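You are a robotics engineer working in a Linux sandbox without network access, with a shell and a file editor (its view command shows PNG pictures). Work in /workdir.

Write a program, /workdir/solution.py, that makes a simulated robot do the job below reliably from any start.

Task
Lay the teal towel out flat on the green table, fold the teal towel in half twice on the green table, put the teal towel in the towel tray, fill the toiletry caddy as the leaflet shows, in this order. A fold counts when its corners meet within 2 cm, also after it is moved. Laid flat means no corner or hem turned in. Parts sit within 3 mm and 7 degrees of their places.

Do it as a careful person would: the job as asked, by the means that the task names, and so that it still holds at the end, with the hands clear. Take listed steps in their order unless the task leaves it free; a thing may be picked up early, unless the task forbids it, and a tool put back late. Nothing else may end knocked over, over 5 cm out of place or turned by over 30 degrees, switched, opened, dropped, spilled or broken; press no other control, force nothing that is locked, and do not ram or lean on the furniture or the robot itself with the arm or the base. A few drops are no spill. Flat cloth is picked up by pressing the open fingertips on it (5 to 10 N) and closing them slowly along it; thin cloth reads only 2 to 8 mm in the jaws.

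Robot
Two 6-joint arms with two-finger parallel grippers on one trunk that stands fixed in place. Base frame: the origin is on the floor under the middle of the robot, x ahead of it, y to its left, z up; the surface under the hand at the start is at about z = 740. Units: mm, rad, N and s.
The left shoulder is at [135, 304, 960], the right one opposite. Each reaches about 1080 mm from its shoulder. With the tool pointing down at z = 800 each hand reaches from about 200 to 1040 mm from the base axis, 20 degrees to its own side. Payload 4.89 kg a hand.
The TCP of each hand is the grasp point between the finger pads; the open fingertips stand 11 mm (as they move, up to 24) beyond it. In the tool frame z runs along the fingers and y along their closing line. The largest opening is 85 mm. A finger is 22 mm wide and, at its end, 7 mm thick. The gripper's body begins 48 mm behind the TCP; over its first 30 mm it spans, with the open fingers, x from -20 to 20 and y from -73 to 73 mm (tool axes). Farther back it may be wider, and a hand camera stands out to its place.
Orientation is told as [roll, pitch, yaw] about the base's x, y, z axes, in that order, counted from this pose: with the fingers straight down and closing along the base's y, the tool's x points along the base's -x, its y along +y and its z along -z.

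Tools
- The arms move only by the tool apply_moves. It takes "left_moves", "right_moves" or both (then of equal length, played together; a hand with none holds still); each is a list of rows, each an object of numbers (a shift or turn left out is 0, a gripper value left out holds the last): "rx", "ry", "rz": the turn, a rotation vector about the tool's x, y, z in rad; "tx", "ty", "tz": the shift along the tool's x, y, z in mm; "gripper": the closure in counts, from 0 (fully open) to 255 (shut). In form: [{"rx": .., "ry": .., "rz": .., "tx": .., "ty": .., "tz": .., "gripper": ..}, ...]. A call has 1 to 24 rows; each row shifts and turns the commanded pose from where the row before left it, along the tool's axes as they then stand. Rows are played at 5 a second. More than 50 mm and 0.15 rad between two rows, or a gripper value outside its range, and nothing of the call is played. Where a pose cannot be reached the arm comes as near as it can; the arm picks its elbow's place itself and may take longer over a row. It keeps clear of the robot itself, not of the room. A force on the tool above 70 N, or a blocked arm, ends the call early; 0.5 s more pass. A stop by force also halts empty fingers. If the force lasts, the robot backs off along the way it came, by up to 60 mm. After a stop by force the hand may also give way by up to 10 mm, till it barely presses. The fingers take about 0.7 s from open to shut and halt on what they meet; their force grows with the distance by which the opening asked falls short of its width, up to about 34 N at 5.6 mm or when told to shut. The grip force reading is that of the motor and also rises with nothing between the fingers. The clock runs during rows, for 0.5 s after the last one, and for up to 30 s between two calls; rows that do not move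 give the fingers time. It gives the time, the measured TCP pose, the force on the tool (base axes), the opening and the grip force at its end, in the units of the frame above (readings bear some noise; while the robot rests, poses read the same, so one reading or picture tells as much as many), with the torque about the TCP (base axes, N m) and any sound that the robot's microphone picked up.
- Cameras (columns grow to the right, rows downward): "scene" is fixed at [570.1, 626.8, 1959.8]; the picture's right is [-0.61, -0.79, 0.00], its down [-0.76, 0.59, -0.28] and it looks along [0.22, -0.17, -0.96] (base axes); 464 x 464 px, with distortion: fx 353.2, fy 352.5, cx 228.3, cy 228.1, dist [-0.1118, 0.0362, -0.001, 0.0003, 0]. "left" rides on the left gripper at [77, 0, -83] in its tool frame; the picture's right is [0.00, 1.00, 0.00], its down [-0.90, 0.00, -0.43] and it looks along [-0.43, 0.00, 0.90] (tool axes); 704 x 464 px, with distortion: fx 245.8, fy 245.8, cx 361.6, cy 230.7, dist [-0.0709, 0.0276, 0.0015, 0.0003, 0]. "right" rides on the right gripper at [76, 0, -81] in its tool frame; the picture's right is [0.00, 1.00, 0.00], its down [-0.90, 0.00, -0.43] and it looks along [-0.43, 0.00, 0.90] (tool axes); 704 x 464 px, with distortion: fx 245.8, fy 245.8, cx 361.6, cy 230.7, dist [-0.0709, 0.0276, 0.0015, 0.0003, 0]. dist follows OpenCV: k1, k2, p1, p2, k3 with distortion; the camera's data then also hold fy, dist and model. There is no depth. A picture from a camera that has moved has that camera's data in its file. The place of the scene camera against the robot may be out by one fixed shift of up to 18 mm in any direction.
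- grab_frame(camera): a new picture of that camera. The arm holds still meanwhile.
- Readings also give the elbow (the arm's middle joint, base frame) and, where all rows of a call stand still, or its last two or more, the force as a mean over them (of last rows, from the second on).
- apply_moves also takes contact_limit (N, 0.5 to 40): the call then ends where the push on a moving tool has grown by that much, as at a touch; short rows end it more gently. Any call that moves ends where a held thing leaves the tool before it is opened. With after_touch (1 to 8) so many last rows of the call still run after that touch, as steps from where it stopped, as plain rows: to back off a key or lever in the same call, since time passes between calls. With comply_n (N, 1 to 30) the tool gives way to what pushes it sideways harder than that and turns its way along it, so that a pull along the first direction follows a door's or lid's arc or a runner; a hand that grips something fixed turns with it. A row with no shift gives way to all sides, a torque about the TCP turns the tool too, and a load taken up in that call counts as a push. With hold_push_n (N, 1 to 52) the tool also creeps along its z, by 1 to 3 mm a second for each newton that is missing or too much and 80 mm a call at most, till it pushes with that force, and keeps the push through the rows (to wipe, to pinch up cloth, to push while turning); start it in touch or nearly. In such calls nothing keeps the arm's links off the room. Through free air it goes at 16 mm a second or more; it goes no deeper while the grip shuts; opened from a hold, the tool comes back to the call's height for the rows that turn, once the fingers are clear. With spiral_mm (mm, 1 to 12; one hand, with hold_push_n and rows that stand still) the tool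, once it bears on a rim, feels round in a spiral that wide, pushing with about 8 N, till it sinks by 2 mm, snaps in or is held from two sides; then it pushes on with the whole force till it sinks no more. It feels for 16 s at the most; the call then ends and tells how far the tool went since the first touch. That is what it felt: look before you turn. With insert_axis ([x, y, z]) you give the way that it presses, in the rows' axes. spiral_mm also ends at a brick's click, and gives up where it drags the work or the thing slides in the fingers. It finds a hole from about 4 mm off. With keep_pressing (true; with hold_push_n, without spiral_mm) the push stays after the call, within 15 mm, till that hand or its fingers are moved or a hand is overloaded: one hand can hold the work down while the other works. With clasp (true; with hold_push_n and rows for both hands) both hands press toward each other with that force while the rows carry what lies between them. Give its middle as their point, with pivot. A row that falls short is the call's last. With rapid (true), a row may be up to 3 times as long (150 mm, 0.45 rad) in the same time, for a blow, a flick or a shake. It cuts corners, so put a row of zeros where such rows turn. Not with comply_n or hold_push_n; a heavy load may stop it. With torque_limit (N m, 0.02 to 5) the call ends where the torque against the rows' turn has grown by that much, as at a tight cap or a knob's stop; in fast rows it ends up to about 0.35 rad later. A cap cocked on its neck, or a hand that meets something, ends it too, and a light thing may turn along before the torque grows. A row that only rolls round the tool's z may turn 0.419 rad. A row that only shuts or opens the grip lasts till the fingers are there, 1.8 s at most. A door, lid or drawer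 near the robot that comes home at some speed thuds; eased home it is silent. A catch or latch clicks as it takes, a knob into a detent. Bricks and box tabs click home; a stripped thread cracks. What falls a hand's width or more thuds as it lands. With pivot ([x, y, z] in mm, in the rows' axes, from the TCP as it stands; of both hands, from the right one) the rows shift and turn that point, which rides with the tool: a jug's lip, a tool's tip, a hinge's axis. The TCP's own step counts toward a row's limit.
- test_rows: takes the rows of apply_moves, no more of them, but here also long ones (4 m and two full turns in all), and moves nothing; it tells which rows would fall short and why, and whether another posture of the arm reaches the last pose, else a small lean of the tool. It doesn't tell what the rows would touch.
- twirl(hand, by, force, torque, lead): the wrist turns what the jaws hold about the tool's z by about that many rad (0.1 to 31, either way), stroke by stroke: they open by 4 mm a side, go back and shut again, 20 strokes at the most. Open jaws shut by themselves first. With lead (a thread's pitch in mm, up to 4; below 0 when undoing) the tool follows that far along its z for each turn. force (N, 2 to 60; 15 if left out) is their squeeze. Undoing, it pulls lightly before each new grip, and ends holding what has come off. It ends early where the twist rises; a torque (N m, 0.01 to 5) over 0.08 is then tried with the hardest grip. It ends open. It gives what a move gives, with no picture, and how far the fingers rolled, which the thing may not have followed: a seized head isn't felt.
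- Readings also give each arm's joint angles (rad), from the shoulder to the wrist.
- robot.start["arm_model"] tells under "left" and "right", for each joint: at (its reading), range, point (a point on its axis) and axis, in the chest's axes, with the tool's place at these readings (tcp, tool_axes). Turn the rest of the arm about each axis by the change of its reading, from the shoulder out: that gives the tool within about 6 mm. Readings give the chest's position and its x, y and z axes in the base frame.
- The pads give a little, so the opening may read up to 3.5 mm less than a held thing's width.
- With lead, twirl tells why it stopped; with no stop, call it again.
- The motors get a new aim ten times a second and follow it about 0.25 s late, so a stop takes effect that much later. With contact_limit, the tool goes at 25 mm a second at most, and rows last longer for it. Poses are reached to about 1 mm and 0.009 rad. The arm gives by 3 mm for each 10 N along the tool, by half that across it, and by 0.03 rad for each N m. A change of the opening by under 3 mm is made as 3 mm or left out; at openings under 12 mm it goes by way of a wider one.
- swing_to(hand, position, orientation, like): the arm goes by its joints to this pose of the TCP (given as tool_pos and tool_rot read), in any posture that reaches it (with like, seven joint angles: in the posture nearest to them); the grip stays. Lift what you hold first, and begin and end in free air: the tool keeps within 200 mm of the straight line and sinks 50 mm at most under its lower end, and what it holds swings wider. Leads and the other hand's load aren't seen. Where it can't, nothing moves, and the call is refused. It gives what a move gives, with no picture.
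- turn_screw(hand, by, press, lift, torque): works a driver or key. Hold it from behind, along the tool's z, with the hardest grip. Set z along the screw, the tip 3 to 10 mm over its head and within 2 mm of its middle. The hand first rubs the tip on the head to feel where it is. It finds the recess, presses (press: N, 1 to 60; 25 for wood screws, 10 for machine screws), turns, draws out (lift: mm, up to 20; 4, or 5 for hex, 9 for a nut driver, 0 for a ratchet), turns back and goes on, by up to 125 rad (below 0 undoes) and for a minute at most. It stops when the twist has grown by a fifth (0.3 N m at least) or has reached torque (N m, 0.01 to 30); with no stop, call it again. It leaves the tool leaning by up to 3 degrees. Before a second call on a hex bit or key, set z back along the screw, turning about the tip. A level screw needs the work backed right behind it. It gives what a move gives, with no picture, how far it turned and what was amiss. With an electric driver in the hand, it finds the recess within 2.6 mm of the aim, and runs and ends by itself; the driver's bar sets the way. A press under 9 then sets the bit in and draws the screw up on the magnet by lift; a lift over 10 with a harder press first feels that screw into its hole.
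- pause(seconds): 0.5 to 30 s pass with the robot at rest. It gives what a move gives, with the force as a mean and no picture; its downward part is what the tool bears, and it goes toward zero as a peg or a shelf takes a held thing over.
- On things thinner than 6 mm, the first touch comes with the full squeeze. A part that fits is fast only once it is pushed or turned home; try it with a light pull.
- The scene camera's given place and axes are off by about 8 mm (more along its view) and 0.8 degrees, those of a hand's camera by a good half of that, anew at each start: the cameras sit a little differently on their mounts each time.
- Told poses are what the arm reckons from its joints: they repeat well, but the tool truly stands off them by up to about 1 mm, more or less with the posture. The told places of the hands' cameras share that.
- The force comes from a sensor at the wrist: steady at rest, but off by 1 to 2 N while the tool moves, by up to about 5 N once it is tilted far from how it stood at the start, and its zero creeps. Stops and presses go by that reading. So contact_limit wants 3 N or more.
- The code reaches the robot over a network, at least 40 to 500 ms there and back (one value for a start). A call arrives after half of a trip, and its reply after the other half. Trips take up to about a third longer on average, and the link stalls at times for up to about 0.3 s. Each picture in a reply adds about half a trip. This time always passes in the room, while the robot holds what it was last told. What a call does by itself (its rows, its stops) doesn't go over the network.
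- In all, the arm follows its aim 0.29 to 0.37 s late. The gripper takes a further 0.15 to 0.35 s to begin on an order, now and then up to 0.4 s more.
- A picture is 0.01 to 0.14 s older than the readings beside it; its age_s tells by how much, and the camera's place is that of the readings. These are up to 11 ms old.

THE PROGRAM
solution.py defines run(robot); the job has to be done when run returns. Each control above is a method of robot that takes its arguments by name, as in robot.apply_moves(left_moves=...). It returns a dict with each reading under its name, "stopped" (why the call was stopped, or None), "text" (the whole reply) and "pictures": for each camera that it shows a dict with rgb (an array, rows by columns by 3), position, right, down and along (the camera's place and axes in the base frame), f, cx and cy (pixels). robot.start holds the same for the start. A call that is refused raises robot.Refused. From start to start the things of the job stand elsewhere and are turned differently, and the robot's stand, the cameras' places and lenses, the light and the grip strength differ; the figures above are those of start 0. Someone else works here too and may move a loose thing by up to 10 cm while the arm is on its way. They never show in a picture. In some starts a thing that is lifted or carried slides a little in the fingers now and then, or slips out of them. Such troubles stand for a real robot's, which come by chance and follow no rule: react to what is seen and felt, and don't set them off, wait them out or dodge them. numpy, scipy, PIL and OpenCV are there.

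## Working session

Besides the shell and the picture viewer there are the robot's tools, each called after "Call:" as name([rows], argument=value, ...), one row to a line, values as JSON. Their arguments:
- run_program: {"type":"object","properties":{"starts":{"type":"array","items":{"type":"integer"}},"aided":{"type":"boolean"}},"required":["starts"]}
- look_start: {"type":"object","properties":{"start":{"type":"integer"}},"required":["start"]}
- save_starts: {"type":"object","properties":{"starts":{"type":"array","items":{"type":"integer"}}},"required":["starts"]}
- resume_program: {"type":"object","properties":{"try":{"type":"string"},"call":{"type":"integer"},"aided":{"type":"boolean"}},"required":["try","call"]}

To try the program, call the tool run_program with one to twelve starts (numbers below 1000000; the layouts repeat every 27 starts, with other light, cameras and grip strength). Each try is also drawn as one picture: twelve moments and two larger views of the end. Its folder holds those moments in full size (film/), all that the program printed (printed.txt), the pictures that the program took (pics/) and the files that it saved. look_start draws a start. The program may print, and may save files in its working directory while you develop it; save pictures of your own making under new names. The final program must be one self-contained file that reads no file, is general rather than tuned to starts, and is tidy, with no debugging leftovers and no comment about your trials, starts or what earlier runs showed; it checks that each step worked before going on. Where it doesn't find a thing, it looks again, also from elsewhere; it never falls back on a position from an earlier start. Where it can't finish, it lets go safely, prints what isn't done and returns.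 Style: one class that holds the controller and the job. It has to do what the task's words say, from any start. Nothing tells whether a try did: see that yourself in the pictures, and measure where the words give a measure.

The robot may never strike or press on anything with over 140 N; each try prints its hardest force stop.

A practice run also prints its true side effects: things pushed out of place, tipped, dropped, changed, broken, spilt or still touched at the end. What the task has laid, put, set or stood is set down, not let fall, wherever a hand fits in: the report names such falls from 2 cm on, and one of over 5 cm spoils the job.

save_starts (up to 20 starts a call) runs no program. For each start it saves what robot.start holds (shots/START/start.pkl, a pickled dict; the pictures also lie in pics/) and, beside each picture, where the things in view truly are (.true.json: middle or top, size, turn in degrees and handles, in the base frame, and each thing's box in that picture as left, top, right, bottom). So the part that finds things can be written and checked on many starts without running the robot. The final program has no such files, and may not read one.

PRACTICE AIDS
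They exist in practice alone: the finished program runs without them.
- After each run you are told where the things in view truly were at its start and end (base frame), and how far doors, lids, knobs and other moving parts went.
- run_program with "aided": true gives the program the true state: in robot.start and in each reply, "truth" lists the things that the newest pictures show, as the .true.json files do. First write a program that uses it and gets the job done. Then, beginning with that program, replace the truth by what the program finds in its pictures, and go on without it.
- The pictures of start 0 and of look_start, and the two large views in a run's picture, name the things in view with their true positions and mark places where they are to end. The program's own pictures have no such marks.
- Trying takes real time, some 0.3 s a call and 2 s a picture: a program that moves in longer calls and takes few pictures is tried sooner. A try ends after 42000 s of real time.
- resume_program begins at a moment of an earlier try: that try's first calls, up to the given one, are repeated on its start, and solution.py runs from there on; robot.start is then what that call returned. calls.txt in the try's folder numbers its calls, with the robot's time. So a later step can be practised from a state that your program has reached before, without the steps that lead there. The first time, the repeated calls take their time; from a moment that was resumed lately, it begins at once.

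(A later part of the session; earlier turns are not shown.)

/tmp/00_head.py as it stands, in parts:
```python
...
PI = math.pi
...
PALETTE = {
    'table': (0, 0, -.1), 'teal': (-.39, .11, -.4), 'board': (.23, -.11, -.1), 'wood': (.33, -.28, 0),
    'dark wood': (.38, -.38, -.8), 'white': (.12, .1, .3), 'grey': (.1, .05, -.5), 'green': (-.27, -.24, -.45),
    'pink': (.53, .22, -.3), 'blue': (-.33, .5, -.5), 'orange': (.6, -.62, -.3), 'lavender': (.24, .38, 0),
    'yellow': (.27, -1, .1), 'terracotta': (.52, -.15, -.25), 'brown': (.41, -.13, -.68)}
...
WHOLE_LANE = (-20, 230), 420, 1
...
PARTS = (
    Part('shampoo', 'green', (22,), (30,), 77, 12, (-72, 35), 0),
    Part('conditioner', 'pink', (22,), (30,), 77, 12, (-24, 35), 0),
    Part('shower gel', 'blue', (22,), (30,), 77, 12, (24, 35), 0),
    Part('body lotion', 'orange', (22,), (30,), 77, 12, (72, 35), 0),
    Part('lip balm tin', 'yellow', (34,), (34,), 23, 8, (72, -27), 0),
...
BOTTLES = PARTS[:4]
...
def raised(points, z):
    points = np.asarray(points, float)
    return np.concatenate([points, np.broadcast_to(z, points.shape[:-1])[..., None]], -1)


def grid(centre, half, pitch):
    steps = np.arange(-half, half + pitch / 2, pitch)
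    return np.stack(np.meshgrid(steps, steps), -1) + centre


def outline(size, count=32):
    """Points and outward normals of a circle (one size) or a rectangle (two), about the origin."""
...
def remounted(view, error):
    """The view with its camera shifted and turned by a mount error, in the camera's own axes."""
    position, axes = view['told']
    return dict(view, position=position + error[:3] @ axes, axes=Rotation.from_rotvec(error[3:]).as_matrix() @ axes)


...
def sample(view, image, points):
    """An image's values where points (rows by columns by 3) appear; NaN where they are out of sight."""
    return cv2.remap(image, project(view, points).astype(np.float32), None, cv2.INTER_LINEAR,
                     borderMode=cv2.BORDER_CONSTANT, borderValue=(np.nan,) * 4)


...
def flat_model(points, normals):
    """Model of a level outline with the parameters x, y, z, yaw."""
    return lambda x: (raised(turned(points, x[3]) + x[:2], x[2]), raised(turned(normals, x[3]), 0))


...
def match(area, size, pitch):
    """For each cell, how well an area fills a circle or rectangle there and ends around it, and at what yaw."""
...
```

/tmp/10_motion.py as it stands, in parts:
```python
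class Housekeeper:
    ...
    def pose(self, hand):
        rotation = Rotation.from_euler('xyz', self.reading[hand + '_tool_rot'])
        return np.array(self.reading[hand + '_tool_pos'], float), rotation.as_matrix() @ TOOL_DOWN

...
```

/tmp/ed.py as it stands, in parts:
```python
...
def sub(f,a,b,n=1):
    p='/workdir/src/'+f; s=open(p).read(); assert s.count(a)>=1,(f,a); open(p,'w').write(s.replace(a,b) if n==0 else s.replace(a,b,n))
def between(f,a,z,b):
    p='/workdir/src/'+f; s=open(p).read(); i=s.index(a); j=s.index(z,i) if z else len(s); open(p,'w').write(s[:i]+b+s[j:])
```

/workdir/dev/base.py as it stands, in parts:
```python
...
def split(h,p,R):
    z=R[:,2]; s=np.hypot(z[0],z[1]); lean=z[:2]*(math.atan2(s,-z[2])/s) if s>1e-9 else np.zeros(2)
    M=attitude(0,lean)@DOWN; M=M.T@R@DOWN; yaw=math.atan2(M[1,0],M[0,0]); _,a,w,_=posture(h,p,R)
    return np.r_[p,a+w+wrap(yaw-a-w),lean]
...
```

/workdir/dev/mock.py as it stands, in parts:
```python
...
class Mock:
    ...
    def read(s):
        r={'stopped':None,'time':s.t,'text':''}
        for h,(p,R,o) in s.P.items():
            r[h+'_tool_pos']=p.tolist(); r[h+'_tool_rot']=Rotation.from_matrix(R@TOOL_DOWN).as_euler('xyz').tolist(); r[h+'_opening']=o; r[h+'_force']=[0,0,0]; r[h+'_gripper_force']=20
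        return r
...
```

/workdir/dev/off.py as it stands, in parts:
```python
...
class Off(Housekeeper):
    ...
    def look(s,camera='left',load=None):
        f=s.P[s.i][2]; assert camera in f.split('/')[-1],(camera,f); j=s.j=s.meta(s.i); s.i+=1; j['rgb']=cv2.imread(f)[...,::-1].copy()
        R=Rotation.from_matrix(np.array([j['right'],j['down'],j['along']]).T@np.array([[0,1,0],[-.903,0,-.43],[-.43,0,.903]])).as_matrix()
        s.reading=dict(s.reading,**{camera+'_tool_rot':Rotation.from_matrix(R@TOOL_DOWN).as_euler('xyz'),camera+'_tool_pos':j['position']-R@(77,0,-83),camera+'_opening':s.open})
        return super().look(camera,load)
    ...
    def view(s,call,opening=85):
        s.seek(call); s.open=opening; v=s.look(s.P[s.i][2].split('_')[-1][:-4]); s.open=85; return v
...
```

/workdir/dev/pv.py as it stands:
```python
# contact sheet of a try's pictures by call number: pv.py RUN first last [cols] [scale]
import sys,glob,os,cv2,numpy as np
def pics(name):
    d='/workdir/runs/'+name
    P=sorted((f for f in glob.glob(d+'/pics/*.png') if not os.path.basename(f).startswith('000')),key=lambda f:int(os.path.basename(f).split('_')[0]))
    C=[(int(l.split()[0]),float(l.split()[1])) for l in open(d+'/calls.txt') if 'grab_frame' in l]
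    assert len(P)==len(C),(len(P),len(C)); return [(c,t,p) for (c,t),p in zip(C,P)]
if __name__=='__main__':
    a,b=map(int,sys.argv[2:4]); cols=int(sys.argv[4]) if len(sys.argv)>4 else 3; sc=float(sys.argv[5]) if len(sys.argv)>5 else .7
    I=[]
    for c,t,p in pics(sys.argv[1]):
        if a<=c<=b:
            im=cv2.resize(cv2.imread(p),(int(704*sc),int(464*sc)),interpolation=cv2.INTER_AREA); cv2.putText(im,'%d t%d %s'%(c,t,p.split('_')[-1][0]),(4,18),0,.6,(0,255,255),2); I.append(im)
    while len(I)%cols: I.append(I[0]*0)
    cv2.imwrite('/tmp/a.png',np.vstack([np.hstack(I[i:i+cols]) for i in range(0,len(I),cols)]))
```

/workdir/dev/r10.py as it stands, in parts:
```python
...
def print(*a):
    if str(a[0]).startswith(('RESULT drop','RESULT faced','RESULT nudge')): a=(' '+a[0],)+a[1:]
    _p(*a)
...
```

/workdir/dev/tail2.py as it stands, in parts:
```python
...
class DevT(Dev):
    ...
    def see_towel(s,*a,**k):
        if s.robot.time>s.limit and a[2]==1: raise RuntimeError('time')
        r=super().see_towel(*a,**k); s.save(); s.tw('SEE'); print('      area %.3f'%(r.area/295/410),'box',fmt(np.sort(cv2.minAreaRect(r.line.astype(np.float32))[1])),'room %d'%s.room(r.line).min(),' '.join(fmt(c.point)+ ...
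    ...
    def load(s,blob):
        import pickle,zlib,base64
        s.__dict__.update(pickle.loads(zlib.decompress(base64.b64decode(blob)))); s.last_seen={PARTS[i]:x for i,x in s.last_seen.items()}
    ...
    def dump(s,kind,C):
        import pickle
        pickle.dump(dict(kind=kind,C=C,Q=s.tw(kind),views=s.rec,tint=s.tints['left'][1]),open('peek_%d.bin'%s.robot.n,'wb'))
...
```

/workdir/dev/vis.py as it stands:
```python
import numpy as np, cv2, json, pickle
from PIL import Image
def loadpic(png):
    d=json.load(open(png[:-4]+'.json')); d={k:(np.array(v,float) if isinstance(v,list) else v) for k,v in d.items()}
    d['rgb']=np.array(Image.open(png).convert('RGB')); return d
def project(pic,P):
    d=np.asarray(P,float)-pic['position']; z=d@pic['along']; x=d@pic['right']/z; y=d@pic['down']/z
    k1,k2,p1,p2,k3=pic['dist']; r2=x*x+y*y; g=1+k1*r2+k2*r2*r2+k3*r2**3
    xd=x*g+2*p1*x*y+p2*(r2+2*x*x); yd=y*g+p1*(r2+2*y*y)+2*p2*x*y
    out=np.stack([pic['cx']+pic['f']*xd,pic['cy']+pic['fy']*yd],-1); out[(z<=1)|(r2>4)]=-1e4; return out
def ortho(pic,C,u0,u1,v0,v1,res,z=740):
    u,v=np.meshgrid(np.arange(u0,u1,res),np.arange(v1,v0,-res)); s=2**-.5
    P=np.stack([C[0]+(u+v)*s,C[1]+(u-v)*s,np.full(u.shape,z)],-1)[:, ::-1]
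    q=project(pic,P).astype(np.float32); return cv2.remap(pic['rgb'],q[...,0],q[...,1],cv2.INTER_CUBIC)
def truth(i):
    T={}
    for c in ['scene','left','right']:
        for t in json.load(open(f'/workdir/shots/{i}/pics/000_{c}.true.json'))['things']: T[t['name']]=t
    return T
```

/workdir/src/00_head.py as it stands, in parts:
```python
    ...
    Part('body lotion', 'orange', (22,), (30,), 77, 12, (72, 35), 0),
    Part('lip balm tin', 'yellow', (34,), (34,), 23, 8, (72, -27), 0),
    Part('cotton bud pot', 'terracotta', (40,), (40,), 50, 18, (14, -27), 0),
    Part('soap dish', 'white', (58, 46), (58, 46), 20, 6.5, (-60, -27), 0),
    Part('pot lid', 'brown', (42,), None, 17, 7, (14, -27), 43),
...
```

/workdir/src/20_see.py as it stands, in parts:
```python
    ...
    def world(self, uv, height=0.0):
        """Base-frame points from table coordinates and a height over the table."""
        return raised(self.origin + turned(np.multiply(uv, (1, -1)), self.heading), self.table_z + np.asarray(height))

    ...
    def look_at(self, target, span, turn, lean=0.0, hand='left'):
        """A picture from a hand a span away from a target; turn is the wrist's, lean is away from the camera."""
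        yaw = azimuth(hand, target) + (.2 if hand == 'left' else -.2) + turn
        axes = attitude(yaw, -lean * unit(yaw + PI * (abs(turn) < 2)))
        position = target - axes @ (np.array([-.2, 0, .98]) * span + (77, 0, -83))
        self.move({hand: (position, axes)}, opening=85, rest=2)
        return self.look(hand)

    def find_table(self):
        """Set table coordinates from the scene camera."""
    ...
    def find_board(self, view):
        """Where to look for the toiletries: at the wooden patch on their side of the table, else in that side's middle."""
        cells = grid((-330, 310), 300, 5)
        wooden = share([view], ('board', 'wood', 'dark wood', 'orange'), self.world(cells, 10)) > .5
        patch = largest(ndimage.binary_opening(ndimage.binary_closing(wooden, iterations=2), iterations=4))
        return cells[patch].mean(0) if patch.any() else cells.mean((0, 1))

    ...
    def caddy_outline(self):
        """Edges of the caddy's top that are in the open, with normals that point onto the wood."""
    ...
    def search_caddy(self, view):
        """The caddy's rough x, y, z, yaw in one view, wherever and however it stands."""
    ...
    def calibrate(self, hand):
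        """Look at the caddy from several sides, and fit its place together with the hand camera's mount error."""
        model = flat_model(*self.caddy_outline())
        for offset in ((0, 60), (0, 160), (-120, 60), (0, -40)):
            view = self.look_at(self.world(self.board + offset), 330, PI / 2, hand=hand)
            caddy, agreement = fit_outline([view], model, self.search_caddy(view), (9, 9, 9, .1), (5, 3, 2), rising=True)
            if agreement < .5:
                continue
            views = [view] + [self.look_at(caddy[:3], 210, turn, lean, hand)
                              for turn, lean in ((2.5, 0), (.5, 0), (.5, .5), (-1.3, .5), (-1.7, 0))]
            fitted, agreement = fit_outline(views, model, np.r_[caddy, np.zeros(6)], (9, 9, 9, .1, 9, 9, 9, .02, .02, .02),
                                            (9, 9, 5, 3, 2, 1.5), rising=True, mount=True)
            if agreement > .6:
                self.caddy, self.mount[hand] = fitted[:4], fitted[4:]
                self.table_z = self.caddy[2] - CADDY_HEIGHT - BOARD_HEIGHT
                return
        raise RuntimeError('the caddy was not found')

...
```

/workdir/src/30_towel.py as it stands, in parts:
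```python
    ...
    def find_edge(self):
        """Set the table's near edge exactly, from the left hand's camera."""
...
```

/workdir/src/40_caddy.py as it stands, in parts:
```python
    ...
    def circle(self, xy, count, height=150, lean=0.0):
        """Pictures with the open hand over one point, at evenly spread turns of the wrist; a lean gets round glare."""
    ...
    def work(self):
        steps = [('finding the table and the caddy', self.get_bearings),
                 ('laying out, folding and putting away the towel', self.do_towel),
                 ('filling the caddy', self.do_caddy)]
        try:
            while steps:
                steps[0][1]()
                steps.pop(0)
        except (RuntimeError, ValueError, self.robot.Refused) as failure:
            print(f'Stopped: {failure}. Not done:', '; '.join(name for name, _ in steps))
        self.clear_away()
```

```bash
cd /workdir; python3 - <<'E'
exec(open('/tmp/ed.py').read())
between('20_see.py',"        model = flat_model(*self.caddy_outline())\n        for offset in ((0, 60)","                self.caddy, self.mount[hand]",'''        model, slack = flat_model(*self.caddy_outline()), (9, 9, 3, .1, 5, 5, 12, .015, .015, .015)
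        for offset in ((0, 60), (0, 160), (-120, 60), (0, -40)):
            views = [self.look_at(self.world(self.board + offset), 330, PI / 2, hand=hand)]
            fitted, agreement = fit_outline(views, model, np.r_[self.search_caddy(views[0]), np.zeros(6)], slack,
                                            (7, 5, 3, 2), rising=True, mount=True)
            if agreement < .5:
                continue
            for turn, lean in ((2.5, 0), (.5, 0), (.5, .5), (-1.3, .5), (-1.7, 0)):
                views.append(self.look_at(fitted[:3], 210, turn, lean, hand))
                fitted, agreement = fit_outline(views, model, fitted, slack, (9, 5, 3, 1.5), rising=True, mount=True)
            if agreement > .75:
''')
sub('40_caddy.py',"except (RuntimeError, ValueError, self.robot.Refused) as failure:","except Exception as failure:")
E
cat > /tmp/c5.py <<'E'
exec(open('/workdir/dev/off.py').read())
import time
_f=fit_outline; AG=[]
def fit_outline(*a,**k):
    r=_f(*a,**k); AG.append(r[1]); return r
_m=Off.meta; rng=np.random.default_rng(0)
def meta(s,i):
    j=_m(s,i)
    if 'scene' not in s.P[i][2]:
        v=remounted(dict(told=(j['position'],np.array([j['right'],j['down'],j['along']]))),E); j['position']=v['position']; j['right'],j['down'],j['along']=v['axes']
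    return j
Off.meta=meta
for name in sys.argv[2:]:
    E=rng.normal(size=6)*(3,3,8,.008,.008,.008)*float(sys.argv[1]); AG.clear()
    k=Off(name); k.board=k.find_board(k.find_table()); h='left' if 'left' in k.P[1][2] else 'right'; t=time.time()
    try: k.calibrate(h); print(name,k.caddy*[1,1,1,57.3],k.mount[h]*[1,1,1,57,57,57],' '.join('%.2f'%a for a in AG),'%.1f'%(time.time()-t))
    except Exception as e: print(name,'FAIL',AG)
E
python3 /tmp/c5.py 0 053_start162 053_start163 052_start157 051_start116 | cut -c1-200; python3 /tmp/c5.py 1.3 $(cd runs; ls -d 053_* 052_* 051_*) | cut -c1-200
```

```text
053_start162 [ 655.9  149.7  768.7 -135.1] [ -2.9   1.1 -19.5  -0.3  -0.3   0.3] 0.98 0.97 0.94 0.95 0.95 0.95 2.7
053_start163 [ 655.6  -50.6  768.  -135.1] [ 0.9  3.6 -3.6 -0.4  0.2 -0.3] 0.99 0.97 0.96 0.97 0.97 0.96 2.6
052_start157 [714.5 179.9 769.8  64.4] [ -2.5   0.9 -14.4   0.5   0.2  -0. ] 1.00 0.99 0.99 0.99 0.98 0.98 2.5
051_start116 [ 655.7  150.   768.7 -134.8] [ 3.2 -1.7 -1.4 -0.3 -0.  -0.1] 0.94 0.94 0.93 0.94 0.93 0.92 2.5
051_start108 [ 656.3  150.2  768.9 -135. ] [  0.3   3.5 -10.7   0.4   0.1  -0.1] 0.89 0.87 0.89 0.89 0.90 0.90 2.6
051_start109 [ 656.4  -50.8  768.6 -134.4] [-8.9 -4.8  7.   0.6  0.7  0.5] 0.97 0.98 0.97 0.96 0.97 0.96 2.4
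051_start110 [ 668.  -135.1  768.2   62.9] [9.6 2.  9.6 0.3 0.2 0.1] 0.95 0.97 0.96 0.95 0.96 0.96 2.5
051_start111 [ 708.4  -74.4  768.7 -137.4] [-4.7 -4.7 -4.4 -0.9  0.6 -0.3] 0.99 0.96 0.97 0.97 0.97 0.97 2.4
051_start112 [ 656.   149.6  768.6 -135. ] [-4.1 -4.6  3.5  0.4 -0.6 -0. ] 0.97 0.97 0.97 0.97 0.97 0.96 2.5
051_start113 [ 727.   -62.1  768.5 -134.9] [ 2.9  4.2  2.8  0.1 -0.9 -0. ] 0.95 0.93 0.95 0.95 0.95 0.95 2.4
051_start114 [ 727.6  -62.5  769.2 -134.7] [ 0.4  0.5 -9.5 -1.4  0.8 -0.6] 0.90 0.92 0.94 0.95 0.94 0.94 2.4
051_start115 [ 651.   149.8  768.9 -133.4] [-5.9 -3.9 -8.6  0.4 -1.  -1.5] 0.96 0.96 0.96 0.96 0.95 0.94 2.4
051_start116 [ 655.7  150.   768.6 -134.8] [-3.8 -7.  -5.1  0.4 -0.  -0.5] 0.94 0.94 0.93 0.94 0.93 0.92 2.5
051_start117 [669.7  -3.6 768.4 135. ] [  7.2   0.  -10.3  -1.    0.6   0.1] 0.96 0.96 0.96 0.95 0.96 0.96 2.4
051_start118 [ 729.5  -60.5  767.9 -134.5] [ -0.1   4.  -22.1   0.5  -0.9  -0.2] 0.92 0.91 0.92 0.92 0.92 0.92 2.5
051_start119 [ 639.   137.8  768.9 -140.6] [-10.4  -3.4  -7.2   1.    0.   -0.3] 0.92 0.94 0.96 0.95 0.95 0.96 2.7
052_start116 [ 655.8  150.4  768.8 -135.1] [ -5.6   0.2 -18.6   0.7   0.2  -0.9] 0.99 0.96 0.94 0.95 0.96 0.96 2.5
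052_start117 [670.1  -3.5 768.7 135.2] [ -4.2 -10.3  -4.4   0.9  -0.1   0.4] 0.96 0.96 0.96 0.95 0.96 0.95 2.6
052_start137 [ 668.2 -134.7  768.3   63.2] [ 5.3 -0.6 -5.8 -0.6  0.9 -0.6] 0.96 0.97 0.96 0.97 0.97 0.97 2.5
052_start140 [ 727.5  -62.2  767.7 -134.8] [  0.8 -10.9   1.6   0.1  -0.2  -0.5] 0.99 0.96 0.95 0.96 0.96 0.96 2.7
052_start147 [726.7   8.5 769.   47.8] [ 2.6  5.9 14.7  1.7 -0.4 -0.1] 0.99 0.96 0.97 0.97 0.97 0.96 2.5
052_start148 [ 656.4  149.8  768.4 -135.2] [ -2.5  -3.7 -16.1   1.2   0.6  -0.8] 0.99 0.97 0.95 0.96 0.97 0.96 2.6
052_start150 [ 763.4  -48.   768.6 -145.1] [12.3  0.1 14.1  0.  -0.2  0.1] 0.97 0.98 0.97 0.98 0.98 0.97 2.6
052_start155 [ 720.4  -70.1  768.  -137.1] [ -2.9   2.1 -14.6   0.1  -0.6  -0.7] 1.00 0.95 0.96 0.97 0.97 0.97 2.6
052_start157 [714.5 179.9 769.8  64.4] [ -5.6  -2.6 -15.2   1.4   0.3   0.4] 1.00 0.99 0.99 0.99 0.98 0.98 2.5
052_start158 [ 655.8  150.2  768.6 -135.4] [ 7.1  3.1  5.9  0.4  0.9 -0.6] 0.99 0.96 0.93 0.94 0.94 0.93 2.4
052_start161 [ 657.   149.6  768.8 -135.2] [ 1.8 -5.4  7.6 -1.1 -0.4 -0.2] 0.99 0.96 0.96 0.96 0.96 0.97 2.5
052_start30 [ 708.3  -74.8  768.7 -137.4] [ 6.1  1.9  3.1 -0.2 -0.5 -0.2] 0.96 0.94 0.94 0.94 0.95 0.95 2.4
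053_start162 [ 655.9  149.7  768.7 -135.1] [-4.2  2.5  0.2 -0.3  0.1 -0.4] 0.98 0.97 0.94 0.95 0.95 0.96 2.5
053_start163 [ 655.6  -50.6  768.  -135.1] [ 2.1  3.3  5.2 -0.1  0.2  0.6] 0.98 0.97 0.96 0.97 0.97 0.96 2.5
053_start164 [ 667.5 -135.3  768.4   62.8] [-0.4  1.6 13.6  1.8  0.1  0.1] 0.98 0.96 0.96 0.96 0.96 0.96 2.5
053_start166 [ 656.3  149.8  768.6 -134.8] [  5.4  -0.3 -22.9  -0.   -0.6   1. ] 0.99 0.97 0.94 0.93 0.94 0.94 2.6
053_start168 [ 727.1  -61.5  768.3 -135. ] [-4.3 -7.1 -9.5  0.1 -0.8  0.3] 0.98 0.93 0.93 0.95 0.94 0.94 2.5
053_start169 [ 651.3  149.7  768.9 -133.2] [-0.4 -2.8  3.9 -0.3  1.   0.3] 0.98 0.97 0.97 0.97 0.97 0.97 2.4
053_start171 [669.5  -3.5 768.7 135.4] [  3.3   4.2 -18.4   0.1   0.5   0.7] 0.95 0.95 0.94 0.95 0.95 0.95 2.4
053_start172 [ 729.8  -61.8  769.  -134.2] [ 3.4 -6.3 -2.5  0.1  1.2  0.5] 0.98 0.94 0.92 0.94 0.95 0.94 2.6
053_start174 [726.2   9.4 768.4  47.7] [-6.3  1.4  9.3 -1.2  0.7  0.5] 0.96 0.95 0.95 0.96 0.96 0.96 2.6
053_start177 [ 763.3  -47.5  768.2 -145.1] [ 4.6 -3.  -3.7  0.4  1.  -0.5] 0.97 0.98 0.98 0.98 0.98 0.97 2.6
053_start180 [ 656.   150.1  768.2 -135.1] [-3.7 -6.5  4.2  0.8  0.7 -1.4] 0.99 0.97 0.97 0.97 0.97 0.97 2.5
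053_start184 [714.6 178.9 768.9  64.6] [-2.4 -8.6 13.1 -0.8 -0.8 -0.5] 0.99 0.98 0.98 0.99 0.97 0.98 2.5
```

```bash
cd /workdir; python3 - <<'E'
import re,glob
for f in sorted(glob.glob('runs/053_*/log.txt')):
    L=open(f).read().split('\n'); out=[]; cur=None
    for l in L:
        m=re.search(r'RESULT drop (.*) t',l)
        if m: cur=m.group(1); out.append('\n   '[:0]+' | '+cur.split()[-1][:5]+':')
        m=re.search(r'inspect (.*?) \[.*?(\d+\.?\d*) +[-\d.]+ *\] (lying)?.*, ([-\d.]+), (\d+)\)',l)
        if m and m.group(1)==cur: out.append(' L' if m.group(3) else ' %d/%s'%(float(m.group(2))-740,m.group(5)))
        if 'nudge ' in l: out.append(' N')
        if 'take False' in l: out.append('x')
        if 'seat False' in l: out.append('s')
        if l.startswith('FAILED'): out.append(' FAIL')
    print(f[14:17],''.join(out))
E
python3 - <<'E'
import sys; sys.path.insert(0,'/workdir/dev')
from pv import pics
import cv2,numpy as np
I=[]
for name,call in (('166',502),('169',530),('172',500),('172',700),('172',770),('174',660),('184',460),('184',580),('184',645)):
    L=[l for l in open('/workdir/runs/053_start%s/log.txt'%name) if 'left the tool' in l]
    c=max(int(l.split()[0][1:]) for l in L if int(l.split()[0][1:])<call+40)
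    p=[p for p in pics('053_start'+name) if p[0]>c][2]; im=cv2.imread(p[2])[0:330,130:600].copy(); cv2.putText(im,'%s %d'%(name,p[0]),(4,18),0,.6,(0,255,255),2); I.append(im)
cv2.imwrite('/tmp/a.png',np.vstack([np.hstack(I[i:i+3]) for i in range(0,9,3)]))
E
```

```text
162 
163  | shamp: 95/0 | condi: 85/0 | gel: 105/0 | lotio: 85/0 | tin: 31/0 | pot: 58/0 | dish: 38/0 | lid: 25/0 | soap: FAIL
164  | shamp: 85/0 | condi: 85/0 | gel: L 76/0 | lotio: 85/0 | tin: 31/0 | pot: 58/0 | dish: 19/21x 19/21x 19/21x 19/21 N 19/16 | lid: 25/0 | soap: 14/0x 14/0x 14/0
166  | shamp: L L 76/0 | condi: 85/0 | gel: 95/0 | lotio: 85/0 | tin: 31/0 | pot: 68/0 | dish: 38/0s | lid: FAIL | soap: FAIL
168  | shamp: L L 76/0 | condi: 95/0 | gel: FAIL | lotio: L L L L L L L FAIL | tin: 31/0 | pot: 58/0 | dish: 48/7 | lid: 25/0 | soap: FAIL
169  | shamp: 95/0 | condi: 85/0 | gel: 95/0 | lotio: 95/0 | tin: 41/0 | pot: 58/0 | dish: 28/0 | lid: 25/0 | soap: FAIL
171  | shamp: 85/0 | condi: 95/0 | gel: 95/0 | lotio: 105/0 | tin: 31/0 | pot: 68/0 | dish: 28/0 | lid: 25/0 | soap: 24/0
172  | shamp: L L L L L L L FAIL | condi: 106/0 | gel: 86/0 | lotio: 96/0 | tin: FAIL | pot: 79/0 | dish: 39/14x FAIL FAIL | soap: 44/14x 44/14x 44/14
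174  | shamp: 105/0 | condi: L 76/0 | gel: 85/0 | lotio: 95/0 | tin: 22/0 | pot: 78/26x 68/26x 78/26x 78/26x 78/26s | dish: 28/0 | lid: FAIL | soap: 23/0
177  | shamp: 95/0 | condi: 95/0 | gel: 105/0 | lotio: 85/0 | tin: 31/0 | pot: 68/0 | dish: 28/0 | lid: 25/0 | soap: FAIL
180  | shamp: 85/0 | condi: 95/0 | gel: 85/0 | lotio: 85/0 | tin: 41/0 41/0 | pot: 58/0 | dish: 38/0 | lid: FAIL | soap: 23/0
184  | shamp: 95/0 | condi: 95/0 | gel: L 76/0 | lotio: 85/0 | tin: 41/34x 41/0 | pot: FAIL | dish: 28/180 | lid: FAIL | soap: FAIL
```

View /tmp/a.png

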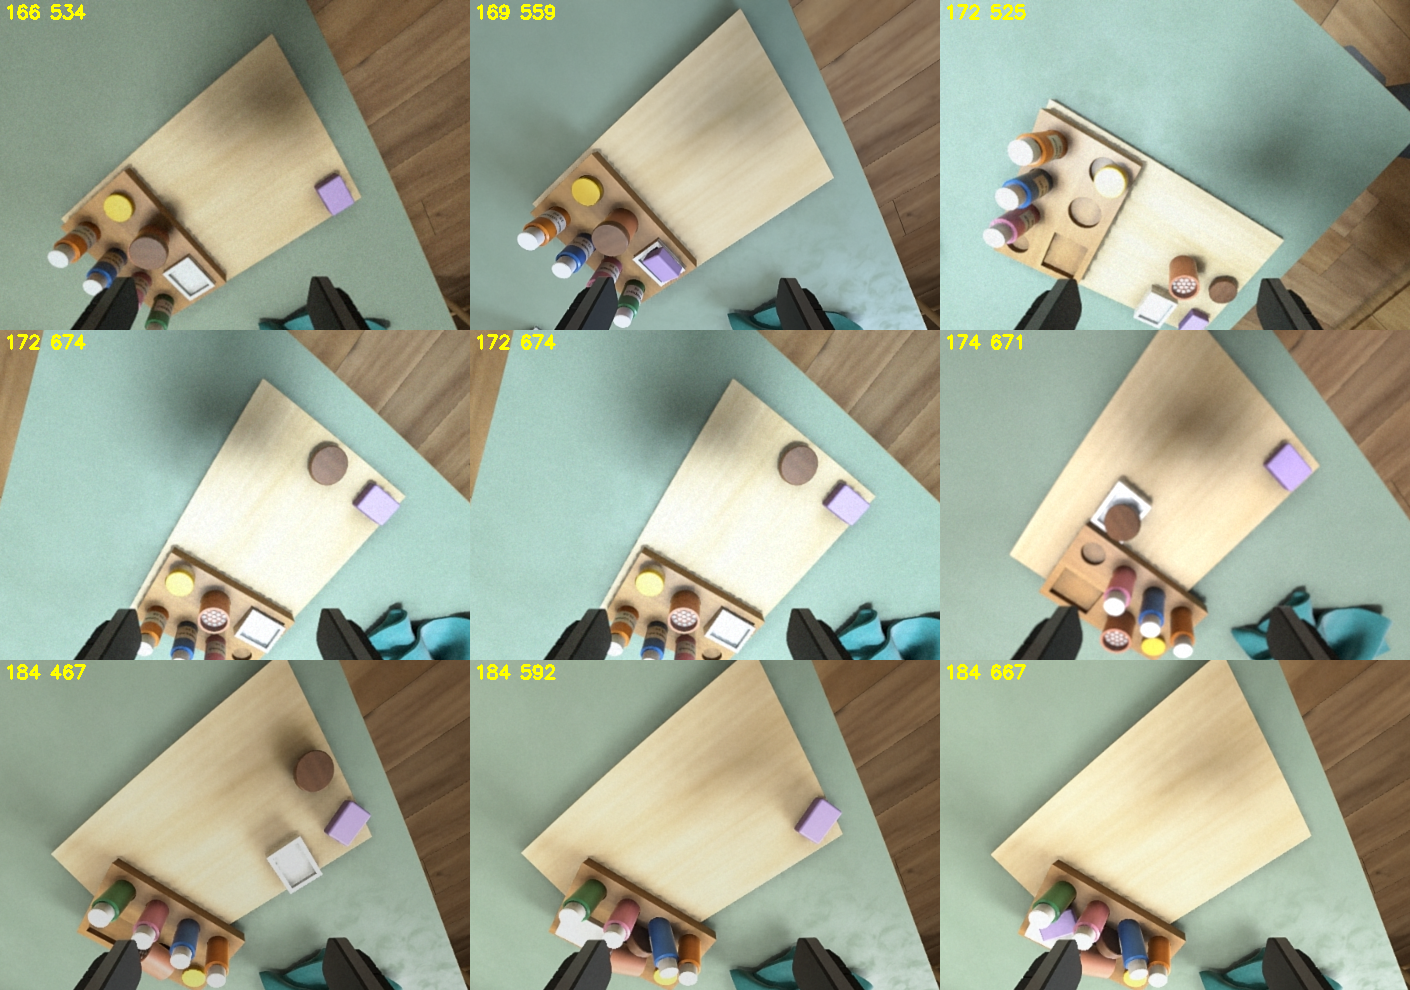

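```bash
cd /workdir; grep -A14 'drop soap t' runs/053_start164/log.txt | cut -c1-170; grep -A34 'drop cotton' runs/053_start174/log.txt | grep -v settle | cut -c1-150; cat > /tmp/ds.py <<'E'
# data set of caddy-only tries
exec(open('/workdir/dev/off.py').read())
import re
from vis import truth
NAMES=dict(zip([p.name for p in PARTS],['shampoo bottle','conditioner bottle','shower gel bottle','body lotion bottle','lip balm tin','cotton bud pot','soap dish','pot lid','lavender soap']))
BY={p.name:p for p in PARTS}
def caddy_try(name):
    k=Off(name); f='/workdir/runs/%s/off2.pkl'%name; keys=('mount','tints','table_z','origin','heading','board','caddy','reading')
    if os.path.exists(f): k.__dict__.update(pickle.load(open(f,'rb')))
    else:
        k.board=k.find_board(k.find_table()); k.calibrate('left'); k.find_edge(); k.see_towel(*WHOLE_LANE); [k.look() for _ in range(3)]
        pickle.dump({a:getattr(k,a) for a in keys},open(f,'wb'))
    return k
RUNS=[os.path.basename(d) for d in sorted(glob.glob('/workdir/runs/05[23]_*')) if '162' not in d]
E
cat > /tmp/d1.py <<'E'
exec(open('/tmp/ds.py').read())
out={}
for name in RUNS:
    k=caddy_try(name); L=open('/workdir/runs/%s/log.txt'%name).read().split('\n'); seen=set()
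    for l in L:
        m=re.match(r'#(\d+) t\d+ inspect (.*?) \[(.*?)\]',l)
        if m and m.group(2) not in seen and BY[m.group(2)] not in BOTTLES:
            seen.add(m.group(2)); pose=np.array(m.group(3).split(),float); c=int(m.group(1))
            calls=[p[0] for p in k.P if p[0]<=c][-3:]+[p[0] for p in k.P[11:14]]
            for c in calls:
                v=k.view(c); t=sample(v,v['tint'],raised(grid(pose[:2],9,3),pose[2])); b=sample(v,v['tint'],raised(pose[:2]+outline((75,))[0][None],749))
                if np.isfinite(t).all(): out.setdefault(m.group(2),[]).append(np.median(t,(0,1))); out.setdefault('board',[]).append(np.nanmedian(b,(0,1)))
k=caddy_try('053_start172')
for p in k.P:
    if 753<p[0]<799:
        v=k.view(p[0]); t=sample(v,v['tint'],raised(grid((551,114),9,3),766))
        if np.isfinite(t).all(): out.setdefault('lid172',[]).append(np.median(t,(0,1)))
pickle.dump(out,open('/tmp/cols.pkl','wb'))
im=np.full((800,1500,3),255,np.uint8); C=dict(zip(['lip balm tin','cotton bud pot','soap dish','pot lid','soap','board','lid172'],[(0,200,200),(0,100,255),(150,150,150),(20,50,100),(255,100,200),(0,200,0),(0,0,255)]))
A=lambda t:(int(150+t[0]*800),int(250-t[1]*420)); B=lambda t:(int(900+t[0]*800),int(300-t[2]*350))
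for n,T in out.items():
    for t in T: cv2.circle(im,A(t),2,C[n],-1); cv2.circle(im,B(t),2,C[n],-1)
for n,t in PALETTE.items():
    for F in (A,B): cv2.drawMarker(im,F(t),(0,0,0),0,10); cv2.putText(im,n,F(t),0,.45,(0,0,0))
cv2.imwrite('/tmp/a.png',im)
E
time python3 /tmp/d1.py
```

```text
 RESULT drop soap t1049
    #573 the held thing left the tool | 
#582 t1065   caddy True 0.68 [-0.2  0.3 -0.   0.1]
#588 t1076 inspect soap [ 738.2 -237.3  754.9    1.1]  (array([-0.8, -0.3, -4.1]), -119.0, 0)
#592 t1085   settle 3 [ 18.3 -18.9   0.3]
#595 t1088  take False check [ 1.3 -1.2] 0.75 at [-18.   18.2  17.7] open 39.3 0.1
#604 t1102   caddy True 0.69 [ 0.2 -0.   0.  -0.1]
#610 t1114 inspect soap [ 744.2 -231.5  754.9    0.9]  (array([-0.8, -0.5, -4.1]), -126.0, 0)
#614 t1123   settle 3 [ 19.1 -17.9  -0.2]
#617 t1126  take False check [ 1.2 -1.5] 0.83 at [-18.9  18.5  18.3] open 39.3 0.0
#626 t1140   caddy True 0.66 [-0.1 -0.  -0.   0.2]
#632 t1152 inspect soap [ 748.3 -228.5  754.9    0.8]  (array([-0.7, -0.5, -4.1]), -132.0, 0)
#636 t1160   settle 3 [ 19.2 -17.8   0.4]
#639 t1164  take True check [ 1.3 -1.7] 0.83 at [-18.7  18.2  17.7] open 43.9 19.9
#642 t1168   caddy True 0.42 [ 0.7 -0.8  0.  -0.4]
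 RESULT drop cotton bud pot t794
    #372 the held thing left the tool | 
#382 t821   caddy True 0.59 [ 0.1 -0.2  0.   0.1]
#391 t842   caddy True 0.56 [-0.1  0.  -0.   0.1]
#399 t860   caddy True 0.69 [ 0.1  0.1  0.  -0.3]
#405 t876 inspect cotton bud pot [765.1  11.9 818.4  -0.3]  (array([ 7.1,  7.9, -2.6]), -134.0, 26)
#411 t890  take False check [0.  0.3] 0.33 at [ 9.3  3.8 35.1] open 54.4 0.1
#421 t911   caddy True 0.59 [-0.2 -0.1 -0.   0.3]
#430 t931   caddy True 0.55 [ 0.2  0.2 -0.  -0.2]
#438 t949   caddy True 0.72 [-0.  -0.1  0.   0. ]
#444 t965 inspect cotton bud pot [764.8   8.8 808.4  -0.3]  (array([  6.8,   4.8, -12.6]), -134.0, 26)
#450 t979  take False check [-2.7 -1.4] 0.54 at [-0.5 -0.  37.4] open 54.4 0.1
#460 t999   caddy True 0.58 [-0.2  0.2  0.   0.1]
#469 t1020   caddy True 0.56 [-0.1 -0.1 -0.  -0.1]
#477 t1037   caddy True 0.71 [ 0.3  0.1  0.  -0.2]
#483 t1053 inspect cotton bud pot [765.3  12.2 818.4   0.2]  (array([ 7.3,  8.2, -2.6]), -134.0, 26)
#487 t1065  take False check [-0.1 -0.1] 0.33 at [ 9.7  3.4 35.1] open 54.4 0.0
#497 t1085   caddy True 0.59 [-0.2 -0.1  0.   0.1]
#506 t1106   caddy True 0.56 [-0.1 -0.1 -0.  -0.1]
#514 t1123   caddy True 0.70 [ 0.3  0.1 -0.   0.1]
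#520 t1140 inspect cotton bud pot [765.4  12.1 818.4   0.3]  (array([ 7.4,  8.1, -2.6]), -134.0, 26)
#526 t1154  take False check [ 1.8 -2.3] 0.42 at [ 8.8  4.6 35.5] open 54.4 0.1
#536 t1174   caddy True 0.58 [-0.1 -0.1  0.   0.1]
#545 t1195   caddy True 0.57 [-0.3  0.  -0.   0.1]
#553 t1212   caddy True 0.69 [ 0.5 -0.   0.  -0.2]
#559 t1228 inspect cotton bud pot [765.4  12.  818.4   0.3]  (array([ 7.4,  8. , -2.6]), -134.0, 26)
#567 t1247  take True check [0.4 0. ] 0.50 at [0.6 0.1 5. ] open 42.8 33.1
#570 t1250   caddy True 0.84 [-0.3 -0.3  0.   0.2]
    #578 stopped in row 5 (left hand): it sank and bears again, or is held from | stopped in row 5 (left hand): it sank and bears again, or is held fr
real	3m29.576s
user	3m36.381s
sys	0m4.916s
```

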